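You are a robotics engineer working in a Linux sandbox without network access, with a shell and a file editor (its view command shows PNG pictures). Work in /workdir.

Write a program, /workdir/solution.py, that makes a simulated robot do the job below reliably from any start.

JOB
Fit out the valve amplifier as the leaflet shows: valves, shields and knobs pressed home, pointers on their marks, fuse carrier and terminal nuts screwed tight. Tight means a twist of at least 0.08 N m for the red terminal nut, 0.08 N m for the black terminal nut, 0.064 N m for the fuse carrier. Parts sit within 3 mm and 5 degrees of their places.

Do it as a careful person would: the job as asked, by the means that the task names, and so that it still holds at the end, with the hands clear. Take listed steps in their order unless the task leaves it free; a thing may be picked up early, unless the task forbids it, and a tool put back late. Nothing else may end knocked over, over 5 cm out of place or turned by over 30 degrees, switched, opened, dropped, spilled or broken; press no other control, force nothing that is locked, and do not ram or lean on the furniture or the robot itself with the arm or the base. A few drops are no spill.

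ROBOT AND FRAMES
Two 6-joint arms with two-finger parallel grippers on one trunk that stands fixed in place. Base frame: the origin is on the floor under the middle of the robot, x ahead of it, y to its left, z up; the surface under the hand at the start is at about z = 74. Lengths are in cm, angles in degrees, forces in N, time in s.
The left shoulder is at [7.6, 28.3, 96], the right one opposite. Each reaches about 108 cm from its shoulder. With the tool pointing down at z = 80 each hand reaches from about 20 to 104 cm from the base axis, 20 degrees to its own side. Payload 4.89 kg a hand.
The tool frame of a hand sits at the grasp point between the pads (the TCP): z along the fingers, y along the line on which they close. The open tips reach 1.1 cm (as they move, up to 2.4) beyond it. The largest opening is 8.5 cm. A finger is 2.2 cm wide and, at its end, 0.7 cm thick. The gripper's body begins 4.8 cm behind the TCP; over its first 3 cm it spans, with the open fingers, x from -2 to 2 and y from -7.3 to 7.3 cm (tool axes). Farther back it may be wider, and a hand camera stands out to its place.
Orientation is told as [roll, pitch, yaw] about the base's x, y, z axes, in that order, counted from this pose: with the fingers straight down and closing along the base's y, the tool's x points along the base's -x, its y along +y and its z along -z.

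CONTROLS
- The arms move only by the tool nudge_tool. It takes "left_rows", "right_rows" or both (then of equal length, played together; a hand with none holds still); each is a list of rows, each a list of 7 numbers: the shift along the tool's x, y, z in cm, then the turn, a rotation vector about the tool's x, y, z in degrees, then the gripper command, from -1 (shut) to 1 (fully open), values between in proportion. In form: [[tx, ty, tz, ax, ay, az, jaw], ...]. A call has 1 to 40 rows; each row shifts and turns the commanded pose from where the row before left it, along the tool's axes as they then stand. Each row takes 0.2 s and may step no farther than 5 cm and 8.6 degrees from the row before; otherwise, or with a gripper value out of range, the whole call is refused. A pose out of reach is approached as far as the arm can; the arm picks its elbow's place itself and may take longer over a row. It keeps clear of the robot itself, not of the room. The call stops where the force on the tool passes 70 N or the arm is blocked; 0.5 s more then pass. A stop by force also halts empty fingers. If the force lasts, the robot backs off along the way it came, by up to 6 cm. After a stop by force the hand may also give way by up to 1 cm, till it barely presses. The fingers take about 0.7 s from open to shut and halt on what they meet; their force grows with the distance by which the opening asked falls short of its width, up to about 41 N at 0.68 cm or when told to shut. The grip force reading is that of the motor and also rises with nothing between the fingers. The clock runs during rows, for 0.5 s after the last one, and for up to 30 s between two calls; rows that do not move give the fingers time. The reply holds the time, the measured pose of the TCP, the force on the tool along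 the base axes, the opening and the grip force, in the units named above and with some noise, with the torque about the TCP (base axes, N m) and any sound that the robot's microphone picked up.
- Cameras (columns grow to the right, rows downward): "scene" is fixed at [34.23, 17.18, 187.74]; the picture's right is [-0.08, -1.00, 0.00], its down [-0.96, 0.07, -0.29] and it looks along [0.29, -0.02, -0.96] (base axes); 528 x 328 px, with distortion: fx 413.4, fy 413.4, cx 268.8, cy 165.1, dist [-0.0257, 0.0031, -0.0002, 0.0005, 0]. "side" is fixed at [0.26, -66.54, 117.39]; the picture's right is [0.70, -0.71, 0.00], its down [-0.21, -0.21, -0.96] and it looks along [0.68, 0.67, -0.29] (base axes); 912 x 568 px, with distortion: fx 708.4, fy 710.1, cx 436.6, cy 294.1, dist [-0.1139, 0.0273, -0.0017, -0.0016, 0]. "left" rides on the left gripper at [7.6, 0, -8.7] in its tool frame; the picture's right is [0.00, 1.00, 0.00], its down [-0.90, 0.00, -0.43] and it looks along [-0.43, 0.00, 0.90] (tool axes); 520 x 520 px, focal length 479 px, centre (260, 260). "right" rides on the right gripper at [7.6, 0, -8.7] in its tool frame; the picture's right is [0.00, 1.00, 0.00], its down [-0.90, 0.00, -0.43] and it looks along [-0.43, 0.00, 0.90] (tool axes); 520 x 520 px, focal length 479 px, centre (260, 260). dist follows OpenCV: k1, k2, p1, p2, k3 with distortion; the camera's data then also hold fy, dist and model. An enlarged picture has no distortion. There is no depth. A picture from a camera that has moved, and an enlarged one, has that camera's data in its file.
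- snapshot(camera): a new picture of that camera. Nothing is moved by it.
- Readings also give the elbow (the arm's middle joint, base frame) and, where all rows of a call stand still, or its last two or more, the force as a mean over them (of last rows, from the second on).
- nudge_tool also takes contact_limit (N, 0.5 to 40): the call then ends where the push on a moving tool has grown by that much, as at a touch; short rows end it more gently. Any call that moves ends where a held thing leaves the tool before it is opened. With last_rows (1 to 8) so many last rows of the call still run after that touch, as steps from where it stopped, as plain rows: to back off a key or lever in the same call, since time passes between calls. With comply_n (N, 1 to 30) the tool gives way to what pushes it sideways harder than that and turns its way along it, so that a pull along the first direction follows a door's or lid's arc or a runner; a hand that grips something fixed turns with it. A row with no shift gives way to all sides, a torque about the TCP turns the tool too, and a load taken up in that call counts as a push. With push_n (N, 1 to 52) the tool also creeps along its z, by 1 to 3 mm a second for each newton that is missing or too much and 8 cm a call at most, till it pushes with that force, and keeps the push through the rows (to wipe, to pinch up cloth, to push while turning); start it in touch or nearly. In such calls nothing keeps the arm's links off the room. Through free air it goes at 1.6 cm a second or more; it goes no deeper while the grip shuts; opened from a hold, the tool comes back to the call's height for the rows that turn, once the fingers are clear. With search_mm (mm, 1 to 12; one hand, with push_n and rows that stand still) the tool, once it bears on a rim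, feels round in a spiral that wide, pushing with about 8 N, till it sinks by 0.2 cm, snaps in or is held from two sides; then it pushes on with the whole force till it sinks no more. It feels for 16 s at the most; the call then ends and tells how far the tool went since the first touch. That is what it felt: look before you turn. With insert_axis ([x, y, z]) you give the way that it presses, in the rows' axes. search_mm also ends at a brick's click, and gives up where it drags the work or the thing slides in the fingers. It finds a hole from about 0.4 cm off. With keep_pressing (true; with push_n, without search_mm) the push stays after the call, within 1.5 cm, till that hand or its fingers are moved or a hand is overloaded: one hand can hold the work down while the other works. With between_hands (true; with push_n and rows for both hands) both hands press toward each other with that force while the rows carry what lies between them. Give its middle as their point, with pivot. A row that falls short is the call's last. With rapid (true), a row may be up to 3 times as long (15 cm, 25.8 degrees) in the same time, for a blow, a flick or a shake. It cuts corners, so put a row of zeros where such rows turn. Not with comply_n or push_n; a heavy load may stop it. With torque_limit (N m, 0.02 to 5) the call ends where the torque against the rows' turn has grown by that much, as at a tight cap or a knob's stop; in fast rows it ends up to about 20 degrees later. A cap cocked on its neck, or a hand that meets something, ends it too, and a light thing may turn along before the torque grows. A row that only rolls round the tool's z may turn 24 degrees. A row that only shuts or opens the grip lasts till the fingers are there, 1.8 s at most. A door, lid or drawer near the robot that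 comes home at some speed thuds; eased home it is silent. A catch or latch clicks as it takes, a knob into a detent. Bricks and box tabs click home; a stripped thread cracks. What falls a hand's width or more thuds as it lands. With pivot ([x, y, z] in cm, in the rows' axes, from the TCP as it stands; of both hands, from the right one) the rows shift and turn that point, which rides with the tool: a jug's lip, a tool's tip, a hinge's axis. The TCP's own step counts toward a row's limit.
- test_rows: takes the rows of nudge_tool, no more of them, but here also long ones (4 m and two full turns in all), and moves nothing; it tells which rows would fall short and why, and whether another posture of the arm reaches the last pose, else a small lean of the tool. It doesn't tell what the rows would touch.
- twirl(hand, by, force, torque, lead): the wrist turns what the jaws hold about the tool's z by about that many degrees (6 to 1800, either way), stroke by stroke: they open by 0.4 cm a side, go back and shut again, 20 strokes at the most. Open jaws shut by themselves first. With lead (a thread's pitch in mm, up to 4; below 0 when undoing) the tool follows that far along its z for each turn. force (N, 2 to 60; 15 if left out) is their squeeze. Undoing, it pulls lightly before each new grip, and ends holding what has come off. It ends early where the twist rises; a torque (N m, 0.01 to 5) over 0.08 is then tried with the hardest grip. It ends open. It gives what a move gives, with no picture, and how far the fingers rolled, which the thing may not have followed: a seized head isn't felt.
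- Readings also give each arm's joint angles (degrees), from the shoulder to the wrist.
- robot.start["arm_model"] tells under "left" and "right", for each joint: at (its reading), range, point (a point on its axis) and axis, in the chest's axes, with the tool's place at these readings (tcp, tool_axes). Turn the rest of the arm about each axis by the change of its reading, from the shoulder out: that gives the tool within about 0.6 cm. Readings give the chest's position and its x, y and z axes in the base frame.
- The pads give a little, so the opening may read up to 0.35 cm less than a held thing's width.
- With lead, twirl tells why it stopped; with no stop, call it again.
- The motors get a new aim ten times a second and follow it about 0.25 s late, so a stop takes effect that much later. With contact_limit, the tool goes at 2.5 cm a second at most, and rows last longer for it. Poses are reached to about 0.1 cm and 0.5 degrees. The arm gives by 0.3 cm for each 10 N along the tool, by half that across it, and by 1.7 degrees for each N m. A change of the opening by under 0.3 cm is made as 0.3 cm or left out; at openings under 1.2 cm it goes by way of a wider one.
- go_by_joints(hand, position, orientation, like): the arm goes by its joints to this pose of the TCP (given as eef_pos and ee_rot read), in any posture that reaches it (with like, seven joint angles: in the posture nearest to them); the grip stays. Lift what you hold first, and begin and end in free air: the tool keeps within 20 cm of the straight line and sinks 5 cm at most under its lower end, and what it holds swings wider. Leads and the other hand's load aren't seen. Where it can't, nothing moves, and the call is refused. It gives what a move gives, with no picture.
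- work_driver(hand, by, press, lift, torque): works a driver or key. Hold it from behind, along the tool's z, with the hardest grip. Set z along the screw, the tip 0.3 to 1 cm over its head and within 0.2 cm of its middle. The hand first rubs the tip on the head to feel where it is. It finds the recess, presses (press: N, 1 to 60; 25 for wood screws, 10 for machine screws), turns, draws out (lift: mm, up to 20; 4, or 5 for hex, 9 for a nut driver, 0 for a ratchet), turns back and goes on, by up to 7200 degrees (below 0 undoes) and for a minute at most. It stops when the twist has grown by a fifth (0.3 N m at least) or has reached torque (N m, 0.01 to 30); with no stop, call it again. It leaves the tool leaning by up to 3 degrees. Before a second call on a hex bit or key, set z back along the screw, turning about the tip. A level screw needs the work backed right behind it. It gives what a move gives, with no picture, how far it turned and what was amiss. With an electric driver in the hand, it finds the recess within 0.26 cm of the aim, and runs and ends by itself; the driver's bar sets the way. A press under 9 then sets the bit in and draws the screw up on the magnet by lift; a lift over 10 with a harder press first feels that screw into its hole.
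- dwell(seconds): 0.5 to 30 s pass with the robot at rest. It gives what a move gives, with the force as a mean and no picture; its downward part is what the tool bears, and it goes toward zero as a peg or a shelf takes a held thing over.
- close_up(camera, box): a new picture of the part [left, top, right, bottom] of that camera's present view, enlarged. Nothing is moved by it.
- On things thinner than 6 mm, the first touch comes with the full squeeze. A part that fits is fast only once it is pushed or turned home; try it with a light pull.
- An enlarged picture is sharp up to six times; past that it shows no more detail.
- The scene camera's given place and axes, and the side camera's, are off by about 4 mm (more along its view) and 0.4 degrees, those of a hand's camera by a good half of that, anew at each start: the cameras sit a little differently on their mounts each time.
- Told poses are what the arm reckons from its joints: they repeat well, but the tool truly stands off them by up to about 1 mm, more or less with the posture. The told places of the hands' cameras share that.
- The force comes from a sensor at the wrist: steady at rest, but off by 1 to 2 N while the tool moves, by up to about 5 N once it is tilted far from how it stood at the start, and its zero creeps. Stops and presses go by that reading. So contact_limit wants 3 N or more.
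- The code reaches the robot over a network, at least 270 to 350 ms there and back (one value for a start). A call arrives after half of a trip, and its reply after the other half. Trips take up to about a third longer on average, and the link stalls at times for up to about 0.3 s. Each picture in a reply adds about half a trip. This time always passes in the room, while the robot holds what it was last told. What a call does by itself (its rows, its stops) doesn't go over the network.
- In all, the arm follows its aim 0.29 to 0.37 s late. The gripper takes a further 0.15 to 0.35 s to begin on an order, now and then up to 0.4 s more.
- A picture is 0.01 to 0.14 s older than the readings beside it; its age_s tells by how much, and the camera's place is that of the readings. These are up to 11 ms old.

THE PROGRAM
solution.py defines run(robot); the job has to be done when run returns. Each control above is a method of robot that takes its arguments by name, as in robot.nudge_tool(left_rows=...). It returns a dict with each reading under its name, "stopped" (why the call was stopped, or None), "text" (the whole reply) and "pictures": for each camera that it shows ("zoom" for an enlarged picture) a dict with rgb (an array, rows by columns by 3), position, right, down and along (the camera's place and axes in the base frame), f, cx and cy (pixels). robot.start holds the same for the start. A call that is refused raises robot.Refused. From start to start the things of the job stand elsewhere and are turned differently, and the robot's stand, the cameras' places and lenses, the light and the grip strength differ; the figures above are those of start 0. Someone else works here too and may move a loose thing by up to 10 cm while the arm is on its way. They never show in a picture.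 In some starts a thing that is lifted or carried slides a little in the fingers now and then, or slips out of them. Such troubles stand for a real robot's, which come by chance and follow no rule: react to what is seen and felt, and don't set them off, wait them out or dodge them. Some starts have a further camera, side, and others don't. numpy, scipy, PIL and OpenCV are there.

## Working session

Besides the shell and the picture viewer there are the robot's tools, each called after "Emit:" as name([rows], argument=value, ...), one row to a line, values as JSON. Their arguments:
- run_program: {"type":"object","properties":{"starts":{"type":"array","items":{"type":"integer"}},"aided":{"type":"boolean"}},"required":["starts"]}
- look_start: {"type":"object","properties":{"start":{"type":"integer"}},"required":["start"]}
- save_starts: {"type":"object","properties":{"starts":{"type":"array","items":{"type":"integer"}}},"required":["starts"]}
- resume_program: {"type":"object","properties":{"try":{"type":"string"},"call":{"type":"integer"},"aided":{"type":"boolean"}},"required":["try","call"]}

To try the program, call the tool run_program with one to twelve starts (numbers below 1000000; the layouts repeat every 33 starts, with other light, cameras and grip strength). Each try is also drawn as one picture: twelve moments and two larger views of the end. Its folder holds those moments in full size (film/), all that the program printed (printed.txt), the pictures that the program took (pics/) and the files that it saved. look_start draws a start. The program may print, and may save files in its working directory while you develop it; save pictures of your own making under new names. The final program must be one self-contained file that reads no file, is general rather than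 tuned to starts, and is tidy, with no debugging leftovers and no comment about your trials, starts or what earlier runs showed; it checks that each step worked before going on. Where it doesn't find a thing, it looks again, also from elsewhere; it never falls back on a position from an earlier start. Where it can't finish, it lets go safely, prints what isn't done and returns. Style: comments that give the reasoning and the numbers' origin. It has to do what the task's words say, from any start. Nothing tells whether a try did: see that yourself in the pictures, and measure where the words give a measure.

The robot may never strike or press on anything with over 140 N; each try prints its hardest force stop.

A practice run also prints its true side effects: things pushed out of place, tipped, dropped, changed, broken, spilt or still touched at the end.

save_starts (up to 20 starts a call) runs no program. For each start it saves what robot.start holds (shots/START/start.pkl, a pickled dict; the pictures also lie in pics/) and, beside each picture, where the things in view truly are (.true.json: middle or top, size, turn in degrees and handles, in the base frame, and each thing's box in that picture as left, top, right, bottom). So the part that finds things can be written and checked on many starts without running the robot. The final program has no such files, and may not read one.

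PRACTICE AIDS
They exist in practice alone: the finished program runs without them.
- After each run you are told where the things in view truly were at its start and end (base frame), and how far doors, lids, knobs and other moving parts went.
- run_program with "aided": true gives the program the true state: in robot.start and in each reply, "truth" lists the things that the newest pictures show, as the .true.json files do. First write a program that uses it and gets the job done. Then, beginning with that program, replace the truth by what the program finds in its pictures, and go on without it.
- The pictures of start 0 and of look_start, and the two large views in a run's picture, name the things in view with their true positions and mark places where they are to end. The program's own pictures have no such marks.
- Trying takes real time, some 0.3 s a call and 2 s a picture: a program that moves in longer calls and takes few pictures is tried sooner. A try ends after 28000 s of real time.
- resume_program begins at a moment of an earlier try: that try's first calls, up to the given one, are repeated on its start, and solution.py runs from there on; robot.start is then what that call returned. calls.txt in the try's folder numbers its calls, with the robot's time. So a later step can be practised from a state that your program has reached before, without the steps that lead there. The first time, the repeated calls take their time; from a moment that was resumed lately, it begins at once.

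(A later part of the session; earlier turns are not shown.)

View /workdir/view/a.png

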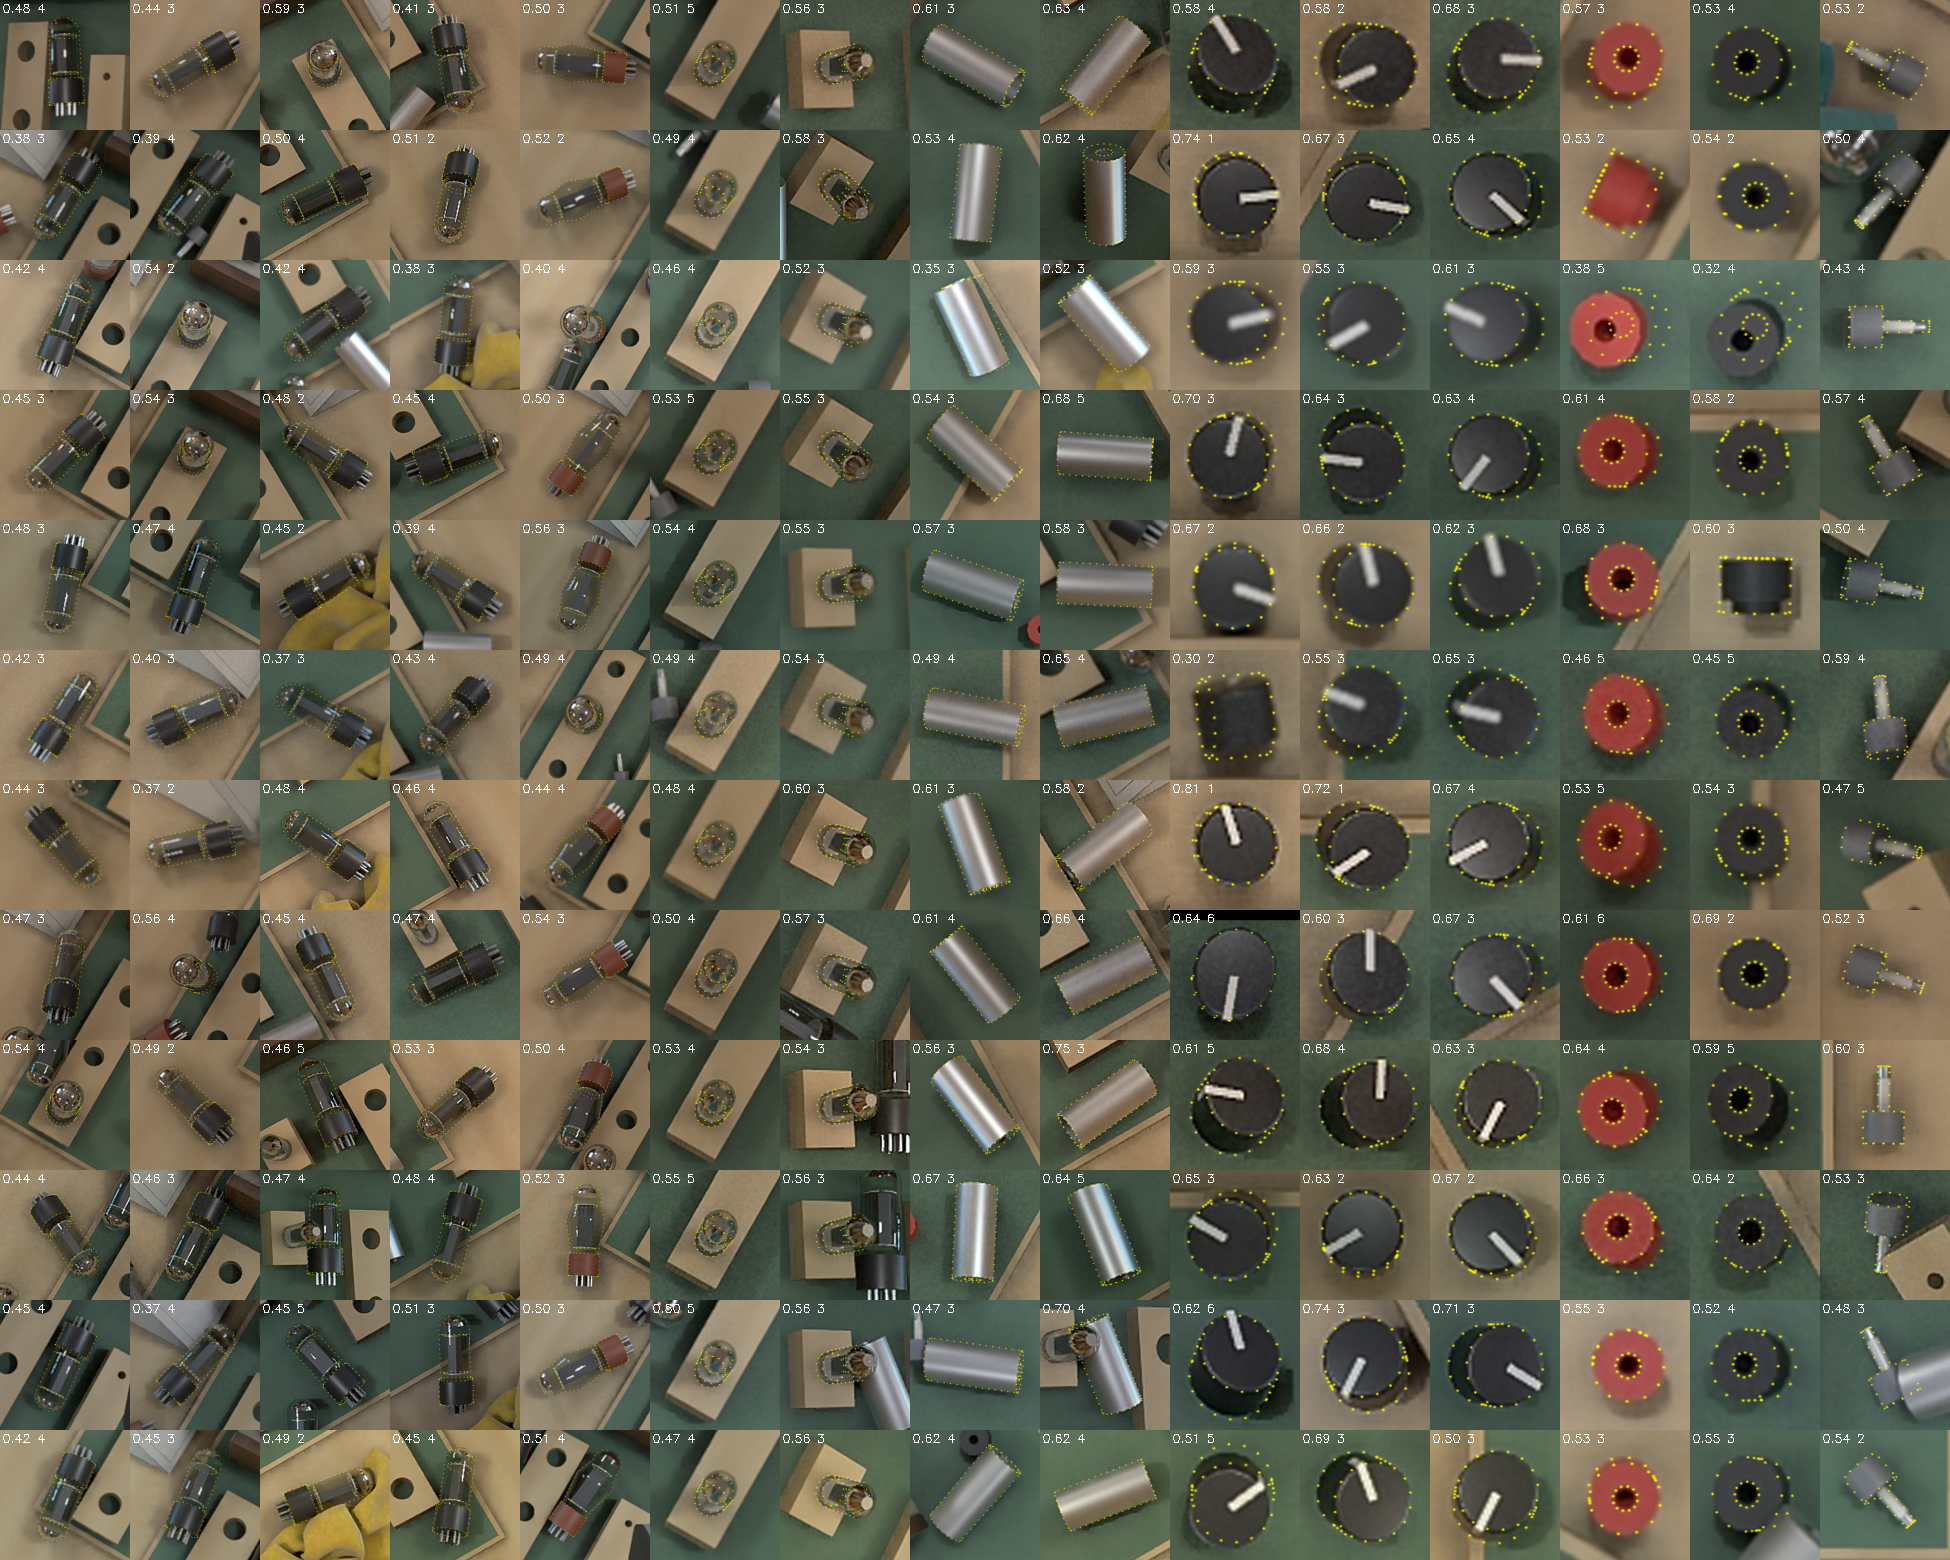

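```bash
cd /workdir && ls -la . src dev && wc -l src/*.py && cat src/10_geometry.py
```

```text
.:
total 80
drwxr-xr-x  9 agent agent  4096 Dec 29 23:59 .
drwxr-xr-x 22 root  root   4096 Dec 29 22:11 ..
drwxr-xr-x  2 agent agent  4096 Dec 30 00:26 dev
drwxr-xr-x  2 agent agent  4096 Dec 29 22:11 pics
drwxr-xr-x 20 agent agent  4096 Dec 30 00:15 runs
drwxr-xr-x 35 agent agent  4096 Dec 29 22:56 shots
-rw-r--r--  1 agent agent 41657 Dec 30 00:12 solution.py
drwxr-xr-x  2 agent agent  4096 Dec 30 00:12 src
drwxr-xr-x  3 agent agent  4096 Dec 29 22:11 start0
drwxr-xr-x  2 agent agent  4096 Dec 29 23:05 view

dev:
total 204
drwxr-xr-x 2 agent agent  4096 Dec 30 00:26 .
drwxr-xr-x 9 agent agent  4096 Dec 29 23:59 ..
-rw-r--r-- 1 agent agent  1736 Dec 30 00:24 D.py
-rw-r--r-- 1 agent agent   277 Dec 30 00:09 S.py
-rw-r--r-- 1 agent agent  3823 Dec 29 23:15 ba.py
-rw-r--r-- 1 agent agent  1520 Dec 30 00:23 ba2.pkl
-rw-r--r-- 1 agent agent  5317 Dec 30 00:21 ba2.py
-rw-r--r-- 1 agent agent  5132 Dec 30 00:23 ba3.py
-rw-r--r-- 1 agent agent   421 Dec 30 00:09 build.py
-rw-r--r-- 1 agent agent  1147 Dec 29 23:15 cal005.pkl
-rw-r--r-- 1 agent agent   947 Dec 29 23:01 e1.py
-rw-r--r-- 1 agent agent  2191 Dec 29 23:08 e2.py
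-rw-r--r-- 1 agent agent  1053 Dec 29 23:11 e3.py
-rw-r--r-- 1 agent agent  2685 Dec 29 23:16 e4.py
-rw-r--r-- 1 agent agent  1586 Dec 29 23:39 e5.py
-rw-r--r-- 1 agent agent  1794 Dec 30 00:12 e6.py
-rw-r--r-- 1 agent agent   231 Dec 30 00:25 ed.py
-rw-r--r-- 1 agent agent  1463 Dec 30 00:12 fake.py
-rw-r--r-- 1 agent agent   229 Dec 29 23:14 io_.py
-rw-r--r-- 1 agent agent   744 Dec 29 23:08 kin.py
-rw-r--r-- 1 agent agent   427 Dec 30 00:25 lab.py
-rw-r--r-- 1 agent agent 36109 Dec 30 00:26 labels.pkl
-rw-r--r-- 1 agent agent  1405 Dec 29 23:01 lib0.py
-rw-r--r-- 1 agent agent  1099 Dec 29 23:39 lib1.py
-rw-r--r-- 1 agent agent   646 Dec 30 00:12 log.py
-rw-r--r-- 1 agent agent   563 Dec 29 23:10 m.py
-rw-r--r-- 1 agent agent   778 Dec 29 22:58 mont.py
-rw-r--r-- 1 agent agent  1205 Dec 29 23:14 o1.py
-rw-r--r-- 1 agent agent  1207 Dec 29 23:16 o2.py
-rw-r--r-- 1 agent agent  2603 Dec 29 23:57 o3.py
-rw-r--r-- 1 agent agent  1147 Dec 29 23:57 o4.py
-rw-r--r-- 1 agent agent   591 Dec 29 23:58 o5.py
-rw-r--r-- 1 agent agent   968 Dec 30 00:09 o6.py
-rw-r--r-- 1 agent agent   626 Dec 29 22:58 summ.py
-rw-r--r-- 1 agent agent   832 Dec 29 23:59 t1.py
-rw-r--r-- 1 agent agent   589 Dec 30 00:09 t2.py
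-rw-r--r-- 1 agent agent   301 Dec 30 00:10 t3.py
-rw-r--r-- 1 agent agent   225 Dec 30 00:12 t4.py
-rw-r--r-- 1 agent agent   912 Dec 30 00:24 t5.py
-rw-r--r-- 1 agent agent  1997 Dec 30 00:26 t6.py
-rw-r--r-- 1 agent agent   382 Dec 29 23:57 truth.py

src:
total 68
drwxr-xr-x 2 agent agent  4096 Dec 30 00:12 .
drwxr-xr-x 9 agent agent  4096 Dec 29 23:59 ..
-rw-r--r-- 1 agent agent  5606 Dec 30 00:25 10_geometry.py
-rw-r--r-- 1 agent agent  6834 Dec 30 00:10 20_robot.py
-rw-r--r-- 1 agent agent  5293 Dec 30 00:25 30_shapes.py
-rw-r--r-- 1 agent agent  4655 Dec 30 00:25 40_bench.py
-rw-r--r-- 1 agent agent  7669 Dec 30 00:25 50_views.py
-rw-r--r-- 1 agent agent  5581 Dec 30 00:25 60_finding.py
-rw-r--r-- 1 agent agent 10723 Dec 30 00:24 70_arms.py
  177 src/10_geometry.py
  133 src/20_robot.py
  101 src/30_shapes.py
  106 src/40_bench.py
  152 src/50_views.py
  114 src/60_finding.py
  223 src/70_arms.py
 1006 total
from collections import namedtuple
from dataclasses import dataclass, field, replace
from functools import lru_cache
import itertools

import cv2
import numpy as np
from scipy.spatial.transform import Rotation

# ----------------------------------------------------------------------------
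# Geometry (cm and degrees throughout)
# ----------------------------------------------------------------------------

X, Y, UP = np.eye(3)
HANDS = ("left", "right")
SIDE = {"left": 1.0, "right": -1.0}

# A pose is a position p and a matrix R whose columns are the frame's axes.
# Most functions also take stacks of them.
Pose = namedtuple("Pose", "p R")


class Trouble(Exception):
    """A step did not work; the message says what was seen or felt."""


def unit(v):
    v = np.asarray(v, float)
    return v / np.maximum(np.linalg.norm(v, axis=-1, keepdims=True), 1e-12)


def length(v):
    return np.linalg.norm(v, axis=-1)


def dot(a, b):
    return np.sum(a * b, axis=-1)


def turn(rotation_vector):
    return Rotation.from_rotvec(rotation_vector, degrees=True).as_matrix()


def turn_between(Ra, Rb):
    """The rotation vector from axes Ra to axes Rb, along the axes Ra."""
    return Rotation.from_matrix(np.swapaxes(Ra, -1, -2) @ Rb).as_rotvec(degrees=True)


def angle(a, b):
    return np.degrees(np.arccos(np.clip(dot(unit(a), unit(b)), -1, 1)))


def heading(degrees):
    a = np.radians(degrees)
    return np.stack([np.cos(a), np.sin(a), np.zeros_like(a)], -1)


def bearing(v):
    return np.degrees(np.arctan2(v[..., 1], v[..., 0]))


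def wrap(degrees):
    return (degrees + 180) % 360 - 180


def axes_about(z, hint=UP):
    """Axes with this z, and with x as near to the hint as it can be."""
    x = hint - dot(hint, z)[..., None] * z
    spare = X - z[..., :1] * z
    x = unit(np.where(length(x)[..., None] > 1e-3, x, spare))
    return np.stack([x, np.cross(z, x), z], -1)


def tool_axes(roll, pitch, yaw):
    """The tool's axes for an orientation as the robot tells it."""
    lean = Rotation.from_euler("xyz", [roll, pitch, yaw], degrees=True).as_matrix()
    return lean @ np.diag([-1.0, 1.0, -1.0])


def place(pose, points):
    """Points given in a frame (or in each of a stack), in the frame's parent."""
    return pose.p[..., None, :] + points @ np.swapaxes(pose.R, -1, -2)


def compose(a, b):
    return Pose(a.p + (a.R @ b.p[..., None])[..., 0], a.R @ b.R)


def inverse(a):
    back = np.swapaxes(a.R, -1, -2)
    return Pose(-(back @ a.p[..., None])[..., 0], back)


def shifted(pose, by):
    return Pose(pose.p + by, pose.R)


def pick_out(poses, index):
    return Pose(poses.p[index], poses.R[index])


def stack(poses):
    return Pose(np.array([a.p for a in poses]), np.array([a.R for a in poses]))


@dataclass
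class Solid:
    """A box, or a cylinder about its z, with its half sizes."""
    pose: Pose
    half: np.ndarray
    round: bool = False
    material: str = None

    def distance(self, points):
        """Signed distance from the surface."""
        q = np.abs((points - self.pose.p) @ self.pose.R)
        if self.round:
            q = [np.hypot(q[..., 0], q[..., 1]) - self.half[0], q[..., 2] - self.half[2]]
        else:
            q = [q[..., k] - self.half[k] for k in range(3)]
        outside = np.sqrt(sum(np.maximum(a, 0) ** 2 for a in q))
        return outside + np.minimum(np.maximum.reduce(q), 0)

    def corners(self):
        return place(self.pose, self.half * np.array(list(itertools.product((-1, 1), repeat=3))))

    def entry(self, eye, rays):
        """At what multiple of its length each ray from the eye meets this solid."""
        o = (eye - self.pose.p) @ self.pose.R
        d = rays @ self.pose.R
        d = np.where(np.abs(d) < 1e-9, 1e-9, d)
        a, b = (-self.half - o) / d, (self.half - o) / d
        enter, leave = np.minimum(a, b).max(-1), np.maximum(a, b).min(-1)
        if self.round:
            dd = d[..., 0] ** 2 + d[..., 1] ** 2
            middle = -(d[..., 0] * o[0] + d[..., 1] * o[1]) / dd
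            square = middle ** 2 - (o[0] ** 2 + o[1] ** 2 - self.half[0] ** 2) / dd
            half_chord = np.sqrt(np.maximum(square, 0))
            enter = np.maximum(enter, middle - half_chord)
            leave = np.minimum(leave, middle + half_chord)
        return np.where((enter < leave) & (leave > 0), enter, np.inf)


def box(frame, xs, ys, zs, material=None):
    low, high = np.array([xs, ys, zs], float).T
    return Solid(Pose(place(frame, (low + high)[None] / 2)[0], frame.R), (high - low) / 2,
                 material=material)


def cylinder(frame, x, y, radius, zs):
    solid = box(frame, (x - radius, x + radius), (y - radius, y + radius), zs)
    return replace(solid, round=True)


def clearance(solids, centres, radii):
    """Per row of spheres, the least gap to any solid (3 cm counts as far)."""
    gap = np.full(centres.shape[:-1], 3.0)
    flat = centres.reshape(-1, 3)
    radii = np.broadcast_to(radii, gap.shape).ravel()
    gap = gap.ravel()
    for solid in solids:
        extent = np.abs(solid.pose.R) @ solid.half + 3.0
        near = np.nonzero(np.abs(flat[:, 2] - solid.pose.p[2]) < extent[2] + radii)[0]
        for k in (0, 1):
            near = near[np.abs(flat[near, k] - solid.pose.p[k]) < extent[k] + radii[near]]
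        if len(near):
            gap[near] = np.minimum(gap[near], solid.distance(flat[near]) - radii[near])
    return gap.reshape(centres.shape[:-1]).min(-1)


def hidden(solids, eye, points):
    behind = np.zeros(points.shape[:-1], bool)
    for solid in solids:
        behind |= solid.entry(eye, points - eye) < 1
    return behind
```

```bash
cd /workdir && cat src/20_robot.py src/30_shapes.py
```

```text
# ----------------------------------------------------------------------------
# The robot's shape and kinematics
# ----------------------------------------------------------------------------

# Link lengths, read off robot.start["arm_model"] with all joints at zero. The
# right arm is the mirror image of the left.
SHOULDER = np.array([6.0, 42.0, 96.0])
UPPER_ARM, FOREARM, WRIST_SIDE, WRIST_LINK, WRIST_TO_TCP = 42.5, 39.2, 13.4, 10.0, 24.2
# The joints' ranges less a few degrees. The elbow stays bent and the fifth joint
# away from 0 and 180, where the arm is singular.
JOINT_LOW = np.array([-165, -90, 9, -60, 22, -171])
JOINT_HIGH = np.array([165, 107, 158, 267, 158, 171])

FULL_OPENING = 8.5
# The hand camera in the tool frame; its axes are right, down and along.
CAMERA = Pose(np.array([7.6, 0, -8.7]),
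              np.array([[0, -0.9025, -0.4307], [1, 0, 0], [0, -0.4307, 0.9025]]))
PAD_HALF_WIDTH, PAD_LENGTH, PAD_THICKNESS = 1.1, 3.75, 0.7

Posture = namedtuple("Posture", "joints slack elbow wrist_1 wrist_2 across link")


def posture(hand, pose):
    """Inverse kinematics, elbow up. `slack` is the angle left to the nearest
    joint limit: below zero the pose is out of reach."""
    mirror = np.array([1, SIDE[hand], 1])
    x, z = pose.R[..., 0] * mirror, pose.R[..., 2] * mirror
    wrist_2 = pose.p * mirror - WRIST_TO_TCP * z - SHOULDER
    rho = np.maximum(length(wrist_2[..., :2]), WRIST_SIDE + 1e-6)
    swing = bearing(wrist_2) + np.degrees(np.arcsin(WRIST_SIDE / rho))
    out, across = heading(swing), heading(swing + 90)
    link = unit(np.cross(z, across))
    wrist_1 = wrist_2 - WRIST_LINK * link
    r, h = dot(wrist_1, out), wrist_1[..., 2]
    cosine = (r * r + h * h - UPPER_ARM ** 2 - FOREARM ** 2) / (2 * UPPER_ARM * FOREARM)
    bend = np.arccos(np.clip(cosine, -1, 1))
    lift = np.arctan2(r, h) - np.arctan2(FOREARM * np.sin(bend),
                                         UPPER_ARM + FOREARM * np.cos(bend))
    joints = np.degrees(np.stack([
        -np.radians(swing), lift, bend,
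        lift + bend - np.arctan2(-link[..., 2], dot(link, out)),
        np.arccos(np.clip(-dot(z, across), -1, 1)),
        np.arctan2(dot(x, np.cross(z, link)), -dot(x, link))], -1))
    slack = np.minimum(joints - JOINT_LOW, JOINT_HIGH - joints).min(-1)
    elbow = UPPER_ARM * (np.sin(lift)[..., None] * out + np.cos(lift)[..., None] * UP)
    return Posture(joints, slack, *[(a + SHOULDER) * mirror for a in (elbow, wrist_1, wrist_2)],
                   across * mirror, link * mirror)


def tool_pose(hand, joints):
    """Forward kinematics, the inverse of `posture`."""
    mirror = np.array([1, SIDE[hand], 1])
    out, across = heading(-joints[..., 0]), heading(90 - joints[..., 0])
    _, lift, bend, q4, q5, q6 = np.radians(np.moveaxis(joints, -1, 0))[..., None]
    link = np.cos(lift + bend - q4) * out - np.sin(lift + bend - q4) * UP
    z = np.sin(q5) * np.cross(across, link) - np.cos(q5) * across
    x = np.sin(q6) * np.cross(z, link) - np.cos(q6) * link
    p = SHOULDER - WRIST_SIDE * across + WRIST_LINK * link + WRIST_TO_TCP * z
    for reach, lean in ((UPPER_ARM, lift), (FOREARM, lift + bend)):
        p = p + reach * (np.sin(lean) * out + np.cos(lean) * UP)
    x, z = x * mirror, z * mirror
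    return Pose(p * mirror, np.stack([x, np.cross(z, x), z], -1))


def arm_spheres(hand, pose):
    """Spheres round the elbow, forearm and wrist housings: centres and radii."""
    a = posture(hand, pose)
    forearm_end = a.wrist_1 + (WRIST_SIDE - 0.7) * a.across
    centres = [a.elbow + k * (forearm_end - a.elbow) for k in np.linspace(0, 1, 6)]
    centres += [a.wrist_1 + 5 * a.across, a.wrist_1, a.wrist_1 - 2 * a.link, a.wrist_2,
                a.wrist_2 - 2 * pose.R[..., 2]]
    return np.stack(centres, -2), np.array([7.5, 5.5, 5, 5, 5, 5.5, 5, 5, 5, 5, 5])


def tip_reach(opening):
    """How far the tips reach beyond the TCP: the fingers swing on 5.7 cm links,
    from 1.1 cm when open to 2.4 cm when nearly shut."""
    sideways = 3.72 - (FULL_OPENING - opening) / 2
    return np.sqrt(5.7 ** 2 - sideways ** 2) - 3.24


def hand_spheres(opening):
    """Spheres that fill the hand, in the tool frame: centres and radii. The
    sizes are the data sheet's, and the rest is taken from a side view."""
    y, tip = opening / 2, tip_reach(opening)
    finger = [(x, y + t, tip, 0) for x in (-1.05, 1.05) for t in (0, PAD_THICKNESS)]
    finger += [(x, y + 0.35, tip - d, 0.35) for x in (-0.75, 0, 0.75) for d in (0.35, 1.1)]
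    finger += [(x, y + 0.35, tip - d, 0.35) for x in (-0.75, 0.75) for d in (1.9, 2.7, 3.4)]
    finger += [(x, y + 0.95, tip - d, 0.38) for x in (-0.55, 0.55) for d in (0.95, 2, 3)]
    for x in (-0.9, 0.9):
        finger += [(x, y + 0.9, tip - 4.5, 0.85), (x, y + 2.0, tip - 4.9, 0.8),
                   (x, y / 2 + 4.0, tip - 6.9, 1.0), (x, y / 4 + 5.3, tip - 9.2, 1.1),
                   (x, y / 2 + 1.1, tip - 6.8, 0.9)]
    body = [(x, side, -6.0, 1.2) for x in (-0.8, 0.8) for side in (-1.2, 1.2)]
    body += [(0, side, -8.3, 2.3) for side in (-2, 2)]
    body += [(2.6 * np.cos(a), 2.6 * np.sin(a), -11.4, 1.3) for a in np.arange(8) * np.pi / 4]
    body += [(0, 0, z, 4.0) for z in (-14, -17, -20)]
    body += [(5.3, 0, -11.4, 1.1), (8.1, -0.4, -9.9, 1.75), (8.1, 0.4, -9.9, 1.75)]
    spheres = np.array(finger + [(x, -side, z, r) for x, side, z, r in finger] + body)
    return spheres[:, :3], spheres[:, 3]


def finger_solids(tool, opening):
    """The fingers as boxes, to tell what they hide from the hand's camera."""
    y, tip = opening / 2, tip_reach(opening)
    solids = []
    for side in (-1, 1):
        for half, near, far, zs in ((1.15, 0.0, 0.75, (tip - 4.0, tip + 0.05)),
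                                    (1.05, 0.6, 1.45, (tip - 4.0, tip - 0.5)),
                                    (2.0, -0.1, 3.5, (-9.0, tip - 3.9))):
            solids.append(box(tool, (-half, half), sorted((side * (y + near), side * (y + far))), zs))
    return solids




def rod(start, end, radius):
    frame = Pose(start, axes_about(unit(end - start)))
    return cylinder(frame, 0, 0, radius, (0, length(end - start)))


def arm_solids(hand, pose, opening):
    """One arm and its hand, as obstacles to the other arm and to its view."""
    a = posture(hand, pose)
    forearm_end = a.wrist_1 + WRIST_SIDE * a.across
    z = pose.R[:, 2]
    return [rod(SHOULDER * [1, SIDE[hand], 1], a.elbow, 9.0),
            rod(a.elbow - 7 * unit(forearm_end - a.elbow), forearm_end, 6.5),
            rod(forearm_end + 5 * a.across, a.wrist_1 - 5 * a.across, 5.5),
            rod(a.wrist_1 - 6 * a.link, a.wrist_2 + 5 * a.link, 5.0),
            rod(a.wrist_2 - 6 * z, pose.p - 9.5 * z, 4.5),
            box(pose, (-2, 2), (-7, 7), (-9.5, -4.8)),
            box(pose, (2, 10), (-2.2, 2.2), (-12.5, -8))] + finger_solids(pose, opening)
# ----------------------------------------------------------------------------
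# What the things look like
# ----------------------------------------------------------------------------

# All parts and their seats are bodies of revolution, described along s, the
# height above their foot. The sizes are measured in enlarged pictures.
Section = namedtuple("Section", "s0 s1 r0 r1 material")


class Shape:
    """A stack of sections, and the circles (s, r) that show as edges on it."""

    def __init__(self, name, sections, circles):
        self.name = name
        self.sections = [Section(*a) for a in sections]
        self.length = self.sections[-1].s1
        self.radius = max(max(a.r0, a.r1) for a in self.sections)
        # Edge samples, about 0.45 cm apart: s, r, and the angle round the axis
        # (circles) or the slope and the side (flanks).
        self.circle_points = np.array([
            (s, r, a) for s, r in circles
            for a in np.linspace(-np.pi, np.pi, 4 * max(3, round(3.5 * r)), endpoint=False)])
        self.flank_points = np.array([
            (s0 + k * (s1 - s0), r0 + k * (r1 - r0), (r1 - r0) / (s1 - s0), side)
            for s0, s1, r0, r1, material in self.sections if material != "pins"
            for k in middles(max(2, round((s1 - s0) / 0.45))) for side in (-1, 1)])

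    def radius_at(self, s):
        for s0, s1, r0, r1, _ in self.sections:
            if s <= s1:
                break
        return r0 + (r1 - r0) * np.clip((s - s0) / (s1 - s0), 0, 1)

    def edges(self, foot, axis, eye):
        """Points on the edges as seen from the eye, their tangents, and which
        of them the shape does not hide itself. Takes stacks of feet and axes."""
        frame = Pose(foot, axes_about(axis, eye - foot))
        away = np.maximum(dot(eye - foot, frame.R[..., 0]), 1e-3)[..., None]
        above = dot(eye - foot, axis)[..., None]

        s, r, a = self.circle_points.T
        circles = (r * np.cos(a), r * np.sin(a), s, -np.sin(a), np.cos(a), 0, True)
        # A flank is where the surface's tangent plane passes through the eye.
        s, r, slope, side = self.flank_points.T
        grazing = (r + slope * (above - s)) / away
        cos = np.clip(grazing, -1, 1)
        sin = side * np.sqrt(1 - cos * cos)
        flanks = (r * cos, r * sin, s, slope * cos, slope * sin, 1, np.abs(grazing) < 1)
        size = foot.shape[:-1] + (len(self.circle_points),)
        x, y, z, tx, ty, tz, seen = (
            np.concatenate([np.broadcast_to(a, size), np.broadcast_to(b, cos.shape)], -1)
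            for a, b in zip(circles, flanks))

        dx, dz = away - x, above - z
        dz = np.where(np.abs(dz) < 1e-6, 1e-6, dz)
        for s0, s1, r0, r1, material in self.sections:
            if material not in ("glass", "pins"):
                a, b = (s0 + 0.01 - z) / dz, (s1 - 0.01 - z) / dz
                enter, leave = np.maximum(np.minimum(a, b), 0), np.maximum(a, b)
                t = np.clip((y * y - x * dx) / (dx * dx + y * y), enter, leave)
                inside = np.hypot(x + t * dx, y - t * y) < min(r0, r1) - 0.01
                seen = seen & ~(inside & (leave > enter))
        back = np.swapaxes(frame.R, -1, -2)
        return place(frame, np.stack([x, y, z], -1)), np.stack([tx, ty, tz], -1) @ back, seen


def middles(count):
    return (np.arange(count) + 0.5) / count


POWER_SOCKET = Shape("socket", [(0, 1.2, 1.77, 1.77, "white")], [(1.2, 1.77), (1.2, 0.98)])
SMALL_SOCKET = Shape("socket", [(0, 0.9, 1.19, 1.19, "white")], [(0.9, 1.19), (0.9, 0.56)])
FUSE_HOLDER = Shape("holder", [(0, 2.2, 0.88, 0.88, "dark")], [(0, 0.88), (2.2, 0.88), (2.2, 0.29)])
POST = Shape("post", [(0, 0.75, 0.97, 0.97, "dark"), (0.75, 2.2, 0.2, 0.2, "steel")],
             [(0, 0.97), (0.75, 0.97), (2.2, 0.2)])
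SHAFT = Shape("shaft", [(0, 0.3, 0.5, 0.5, "steel"), (0.3, 1.35, 0.3, 0.3, "steel"),
                        (1.35, 1.6, 0.3, 0.08, "steel")], [(1.6, 0.08)])

POWER_VALVE = Shape(
    "power valve",
    [(0, 1.1, 0.95, 0.95, "pins"), (1.1, 3.45, 1.65, 1.65, "dark"), (3.45, 8.5, 1.45, 1.45, "glass"),
     (8.5, 9.2, 1.45, 1.05, "glass"), (9.2, 9.7, 1.05, 0.3, "glass")],
    [(1.1, 1.65), (3.45, 1.65), (4.1, 1.2), (7.8, 1.2)])
RECTIFIER = Shape(
    "rectifier valve",
    [(0, 1.05, 0.95, 0.95, "pins"), (1.05, 3.37, 1.6, 1.6, "brown"), (3.37, 7.0, 1.45, 2.05, "glass"),
     (7.0, 8.8, 2.05, 1.5, "glass"), (8.8, 10.2, 1.5, 1.5, "glass"), (10.2, 10.9, 1.5, 0.5, "glass")],
    [(1.05, 1.6), (3.37, 1.6), (4.0, 1.2), (8.6, 1.2)])
SMALL_VALVE = Shape(
    "small valve",
    [(0, 0.7, 0.55, 0.55, "pins"), (0.7, 4.5, 1.05, 1.05, "glass"), (4.5, 5.4, 1.05, 0.3, "glass")],
    [(0.7, 1.0), (1.3, 0.85), (4.0, 0.85)])
SHIELD = Shape("valve shield", [(0, 6.2, 1.4, 1.4, "steel")],
               [(0, 1.4), (0, 1.27), (6.2, 1.4), (6.2, 0.55)])
KNOB = Shape("pointer knob", [(0, 1.8, 1.25, 1.25, "dark")], [(0, 1.25), (1.8, 1.2)])
RED_NUT, BLACK_NUT = (
    Shape(name + " terminal nut", [(0, 1.5, 0.98, 0.98, material)],
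          [(0, 0.98), (0, 0.34), (1.5, 0.98), (1.5, 0.34)])
    for name, material in (("red", "red"), ("black", "dark")))
FUSE_CARRIER = Shape("fuse carrier", [(0, 2.0, 0.25, 0.25, "white"), (2.0, 3.4, 0.9, 0.9, "dark")],
                     [(0, 0.25), (2.0, 0.9), (3.4, 0.88)])
```

```bash
cd /workdir && cat src/40_bench.py src/50_views.py
```

```text
# ----------------------------------------------------------------------------
# The bench
# ----------------------------------------------------------------------------

# The table, the board with its racks and the chassis keep their places towards
# each other. They are given in the bench frame: its origin is on the table under
# the middle of the chassis, and x runs from the front of the chassis to its rear.
# The sizes are measured in the hand cameras' pictures.
TABLE_HEIGHT = 74.0
MAT, DECK = 0.8, 6.0
TABLE = ((-48, 36), (-61.5, 61.5), (-5, 0))
BOARD = ((-20.5, 12.5), (-41, 41), (0, MAT))
GREEN_MAT = ((-20, 12), (-40.5, 40.5), (0, MAT + 0.01))
RACKS = [((3.5, 8.5), (20, 40), (MAT, 2.2)), ((3.5, 8.5), (-35, -22), (MAT, 2.2)),
         ((-5.8, -2.2), (23.5, 36), (MAT, 3.0)), ((-5.8, -2.2), (-27.5, -22.5), (MAT, 3.0))]
CHASSIS = ((-10, 10), (-17, 17), (MAT, DECK))
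CREAM_DECK = ((-9.8, 9.8), (-15.5, 15.5), (MAT, DECK + 0.01))
TRANSFORMERS = [((3.3, 9.3), (-1.4, 6), (DECK, 12.2)), ((3.3, 9.3), (7.5, 15), (DECK, 12.2))]

# The seats on the chassis: what each is and where it stands.
Seat = namedtuple("Seat", "name shape x y")
RED_POST = Seat("red post", POST, 6.8, -7.0)
BLACK_POST = Seat("black post", POST, 6.8, -13.0)
HOLDER = Seat("fuse holder", FUSE_HOLDER, -6.8, 14.2)
SHAFTS = [Seat(name + " shaft", SHAFT, -6.6, y)
          for name, y in (("volume", -13.2), ("treble", -7.8), ("bass", -2.4))]
PREAMPS = [Seat(name + " preamp socket", SMALL_SOCKET, -6.8, y)
           for name, y in (("left", 8.8), ("right", 3.4))]
RECTIFIER_SOCKET = Seat("rectifier socket", POWER_SOCKET, -0.8, 13.0)
POWERS = [Seat(f"power socket {k + 1}", POWER_SOCKET, -0.8, y)
          for k, y in enumerate((6.2, 0.2, -5.8, -11.8))]
SEATS = [RED_POST, BLACK_POST, HOLDER, RECTIFIER_SOCKET] + SHAFTS + PREAMPS + POWERS

# The leaflet is a card tent behind the chassis, whose place varies. Its frame is
# at the middle of the front foot; the printed face leans back.
LEAFLET_HALF_WIDTH, LEAFLET_SLANT, LEAFLET_LEAN = 20.8, 30.5, 27.0

# The robot's shoulder beam and column, in the base frame.
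TRUNK = box(Pose(np.zeros(3), np.eye(3)), (-20, 14), (-50, 50), (0, 100))


def within(xy, extent, margin=0.0):
    (x0, x1), (y0, y1), _ = extent
    x, y = xy[..., 0], xy[..., 1]
    return (x > x0 - margin) & (x < x1 + margin) & (y > y0 - margin) & (y < y1 + margin)


def ground_height(xy):
    """The height of what a thing would rest on, in the bench frame."""
    height = np.zeros(xy.shape[:-1])
    for extent in [BOARD, *RACKS, CHASSIS, *TRANSFORMERS]:
        height = np.where(within(xy, extent), extent[2][1], height)
    return height


def level_frame(x, y, z, yaw):
    p = np.stack(np.broadcast_arrays(x, y, z), -1).astype(float)
    return Pose(p, turn(np.asarray(yaw, float)[..., None] * UP))


def leaflet_face(frame):
    """The frame of the printed face: z runs up along it."""
    return Pose(frame.p, frame.R @ turn(LEAFLET_LEAN * Y))


class Bench:
    """Where the fixed things stand, and what is known of the loose ones."""

    def __init__(self, frame):
        self.frame = frame
        self.leaflet = None
        self.cloths = []
        self.parts = []

    def at(self, x, y, z):
        return self.frame.p + np.stack(np.broadcast_arrays(x, y, z), -1) @ self.frame.R.T

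    def local(self, points):
        return (points - self.frame.p) @ self.frame.R

    def foot_of(self, seat):
        return self.at(seat.x, seat.y, DECK)

    def furniture(self):
        solids = [box(self.frame, *extent, material) for material, extents in (
            ("wood", [TABLE, BOARD, *RACKS]), ("mat", [GREEN_MAT]), (None, [CHASSIS, *TRANSFORMERS]),
            ("deck", [CREAM_DECK])) for extent in extents]
        if self.leaflet is None:
            # Not measured yet: allow for wherever it may stand behind the chassis.
            face = leaflet_face(Pose(self.at(12.5, 0, 0), self.frame.R))
            half_width = LEAFLET_HALF_WIDTH + 8
        else:
            face, half_width = leaflet_face(self.leaflet), LEAFLET_HALF_WIDTH + 0.3
        return solids + [box(face, (-0.3, 14), (-half_width, half_width), (-1, LEAFLET_SLANT + 0.5))]

    def obstacles(self, but=()):
        """Everything solid on the bench, but for some seats and parts."""
        solids = self.furniture() + [TRUNK]
        for seat in SEATS:
            if seat not in but:
                solids += [cylinder(self.frame, seat.x, seat.y, a.r0, (DECK + a.s0, DECK + a.s1))
                           for a in seat.shape.sections]
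        for part in self.parts:
            if part not in but:
                solids += part.solids()
        return solids
# ----------------------------------------------------------------------------
# Pictures
# ----------------------------------------------------------------------------

RANDOM = np.random.default_rng(0)
GROUNDS = [None, "wood", "mat", "deck"]
IDENTITY = Pose(np.zeros(3), np.eye(3))


class View:
    """A picture and its camera. Colours are kept as logarithms, so that light,
    shade and the camera's colour cast only add to them."""

    def __init__(self, picture, source, blockers=(), told=None, mount=IDENTITY):
        self.source, self.blockers = source, list(blockers)
        self.f = picture["f"]
        self.centre = np.array([picture["cx"], picture["cy"]]) - 0.5
        rgb = np.asarray(picture["rgb"], np.float32)
        if "dist" in picture:
            lens = np.array([[self.f, 0, self.centre[0]], [0, picture["fy"], self.centre[1]], [0, 0, 1]])
            ideal = lens.copy()
            ideal[1, 1] = self.f
            rgb = cv2.undistort(rgb, lens, np.array(picture["dist"], float), None, ideal)
        self.size = np.array(rgb.shape[1::-1])
        # The offset keeps the grain of near-black pixels from counting as contrast.
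        self.colour = np.log(cv2.GaussianBlur(rgb, (0, 0), 0.9) + 10)
        if told is None:
            axes = np.array([picture["right"], picture["down"], picture["along"]], float).T
            told = Pose(np.array(picture["position"], float), axes)
        self.told, self.camera = told, compose(told, mount)

    def project(self, points):
        """Pixels, and depths along the camera's axis."""
        q = (points - self.camera.p) @ self.camera.R
        depth = np.maximum(q[..., 2], 0.1)
        return self.centre + q[..., :2] * (self.f / depth)[..., None], depth

    def frames(self, pixels, margin=2):
        return (np.abs(pixels - (self.size - 1) / 2) < (self.size - 1) / 2 - margin).all(-1)

    def expect(self, solids):
        """Works out, for every other pixel, how far off the first of these solids
        (or of the robot's own parts) is, and what it is made of."""
        u, v = np.meshgrid(*(np.arange(0, a, 2) for a in self.size))
        rays = np.dstack([(np.dstack([u, v]) - self.centre) / self.f, np.ones(u.shape)]) @ self.camera.R.T
        self.depth = np.full(u.shape, np.inf)
        self.ground = np.zeros(u.shape, int)
        for solid in self.blockers + solids:
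            pixels, depth = self.project(solid.corners())
            if depth.max() > 0.1:
                (u0, v0), (u1, v1) = np.clip([pixels.min(0) / 2, pixels.max(0) / 2 + 2], 0, 999).astype(int)
                part = np.s_[v0:v1, u0:u1] if depth.min() > 0.1 else np.s_[:, :]
                entry = solid.entry(self.camera.p, rays[part])
                self.ground[part][entry < self.depth[part]] = GROUNDS.index(solid.material)
                self.depth[part] = np.minimum(self.depth[part], entry)

    def shows(self, points):
        """Which points are in the picture and not behind what is expected there."""
        pixels, depth = self.project(points)
        u, v = np.moveaxis(np.clip(pixels / 2 + 0.5, 0, self.size // 2 - 1).astype(int), -1, 0)
        return self.frames(pixels) & (depth < self.depth[v, u] + 0.6)

    def across(self, pixels, tangents):
        """The unit normals, in the picture, of edges with these tangents."""
        t = tangents @ self.camera.R
        along = t[..., :2] - (pixels - self.centre) * (t[..., 2:] / self.f)
        return unit(np.stack([along[..., 1], -along[..., 0]], -1))


def sample(image, pixels):
    """The image at these pixels, interpolated."""
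    count, width = pixels[..., 0].size, 1024
    flat = np.zeros((count + width - count % width, 2), np.float32)
    flat[:count] = pixels.reshape(-1, 2)
    values = cv2.remap(image, flat.reshape(-1, width, 2), None, cv2.INTER_LINEAR,
                       borderMode=cv2.BORDER_REPLICATE)
    return values.reshape(len(flat), -1)[:count].reshape(pixels.shape[:-1] + image.shape[2:])


def climb(score, guesses, spread, rounds=6, tries=40):
    """Improves each guess by random steps that shrink; gives guesses and scores."""
    rows = np.arange(len(guesses))
    for k in range(rounds):
        steps = RANDOM.standard_normal((len(guesses), tries, guesses.shape[1]))
        steps[:, 0] = 0
        trials = guesses[:, None] + steps * np.array(spread) * 0.7 ** k
        scores = score(trials.reshape(-1, guesses.shape[1])).reshape(-1, tries)
        guesses, best = trials[rows, scores.argmax(1)], scores.max(1)
    return guesses, best


def grid(*ranges):
    return np.array(list(itertools.product(*ranges)), float)


Edges = namedtuple("Edges", "points normals offsets strengths pixel")


def find_edges(view, points, tangents, reach):
    """Looks up to `reach` cm to either side of each expected edge for the real
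    one. Gives for each the direction in which it looked, how far along that the
    edge lies, its contrast (0 where there is none) and the size of a pixel."""
    pixels, depth = view.project(points)
    normals = view.across(pixels, tangents)
    pixel = depth / view.f
    span = max(reach / np.median(pixel), 2.5)
    steps = np.arange(-np.ceil(span) - 2, np.ceil(span) + 2.1)
    line = pixels[:, None] + steps[:, None] * normals[:, None]
    # Two lines side by side: their mean has less grain, and their difference
    # tells an edge that runs the wrong way.
    aside = 1.2 * np.stack([normals[:, 1], -normals[:, 0]], -1)[:, None]
    one, other = sample(view.colour, line + aside), sample(view.colour, line - aside)
    both = one + other
    contrast = length(both[:, 2:] - both[:, :-2]) / 4
    askew = length(one - other)[:, 1:-1] / 2.4
    before, here, after = contrast[:, :-2], contrast[:, 1:-1], contrast[:, 2:]
    is_edge = (here > before) & (here >= after) & (askew[:, 1:-1] < 0.7 * here)
    steps = steps[2:-2]
    merit = is_edge * np.sqrt(here) * np.exp(-0.7 * (steps / span) ** 2)
    best = np.arange(len(points)), merit.argmax(1)
    before, here, after = before[best], here[best], after[best]
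    offsets = steps[best[1]] + 0.5 * (after - before) / np.maximum(2 * here - before - after, 1e-6)
    found = is_edge[best] & view.frames(pixels, 4)
    ahead = -dot(normals, pixels - view.centre)[:, None] / view.f
    return Edges(points, np.hstack([normals, ahead]) @ view.camera.R.T,
                 np.where(found, offsets * pixel, 0), np.where(found, here, 0), pixel)


def slopes(edges, about):
    """How each edge moves with a shift (cm) and a turn (radians) about a point."""
    return np.hstack([edges.normals, np.cross(edges.points - about, edges.normals)])


def moved(pose, twist, about):
    R = turn(np.degrees(twist[3:]))
    return Pose(about + R @ (pose.p - about) + twist[:3], R @ pose.R)


def robust_step(jacobian, edges, tolerance, drift, leeway):
    """The change of the unknowns that brings the model's edges onto the found
    ones. Edges that stay more than `tolerance` off hardly count. The unknowns
    have drifted so far from what was expected, and have this much leeway."""
    offsets, strengths, pixel = (np.concatenate([e[k] for e in edges]) for k in (2, 3, 4))
    # A clear edge is good to about a pixel, since neighbouring samples err alike.
    trust = (strengths / (strengths + 0.03)) ** 2 / (pixel ** 2 + 0.02 ** 2)
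    prior = 1 / np.asarray(leeway, float) ** 2
    step = np.zeros(len(prior))
    for scale in (2.0, 1.4, 1.0, 1.0):
        left = (offsets - jacobian @ step) / (scale * np.maximum(tolerance, pixel))
        weighted = jacobian.T * (trust / (1 + left ** 2) ** 2)
        step = np.linalg.solve(weighted @ jacobian + np.diag(prior), weighted @ offsets - prior * drift)
    return step
```

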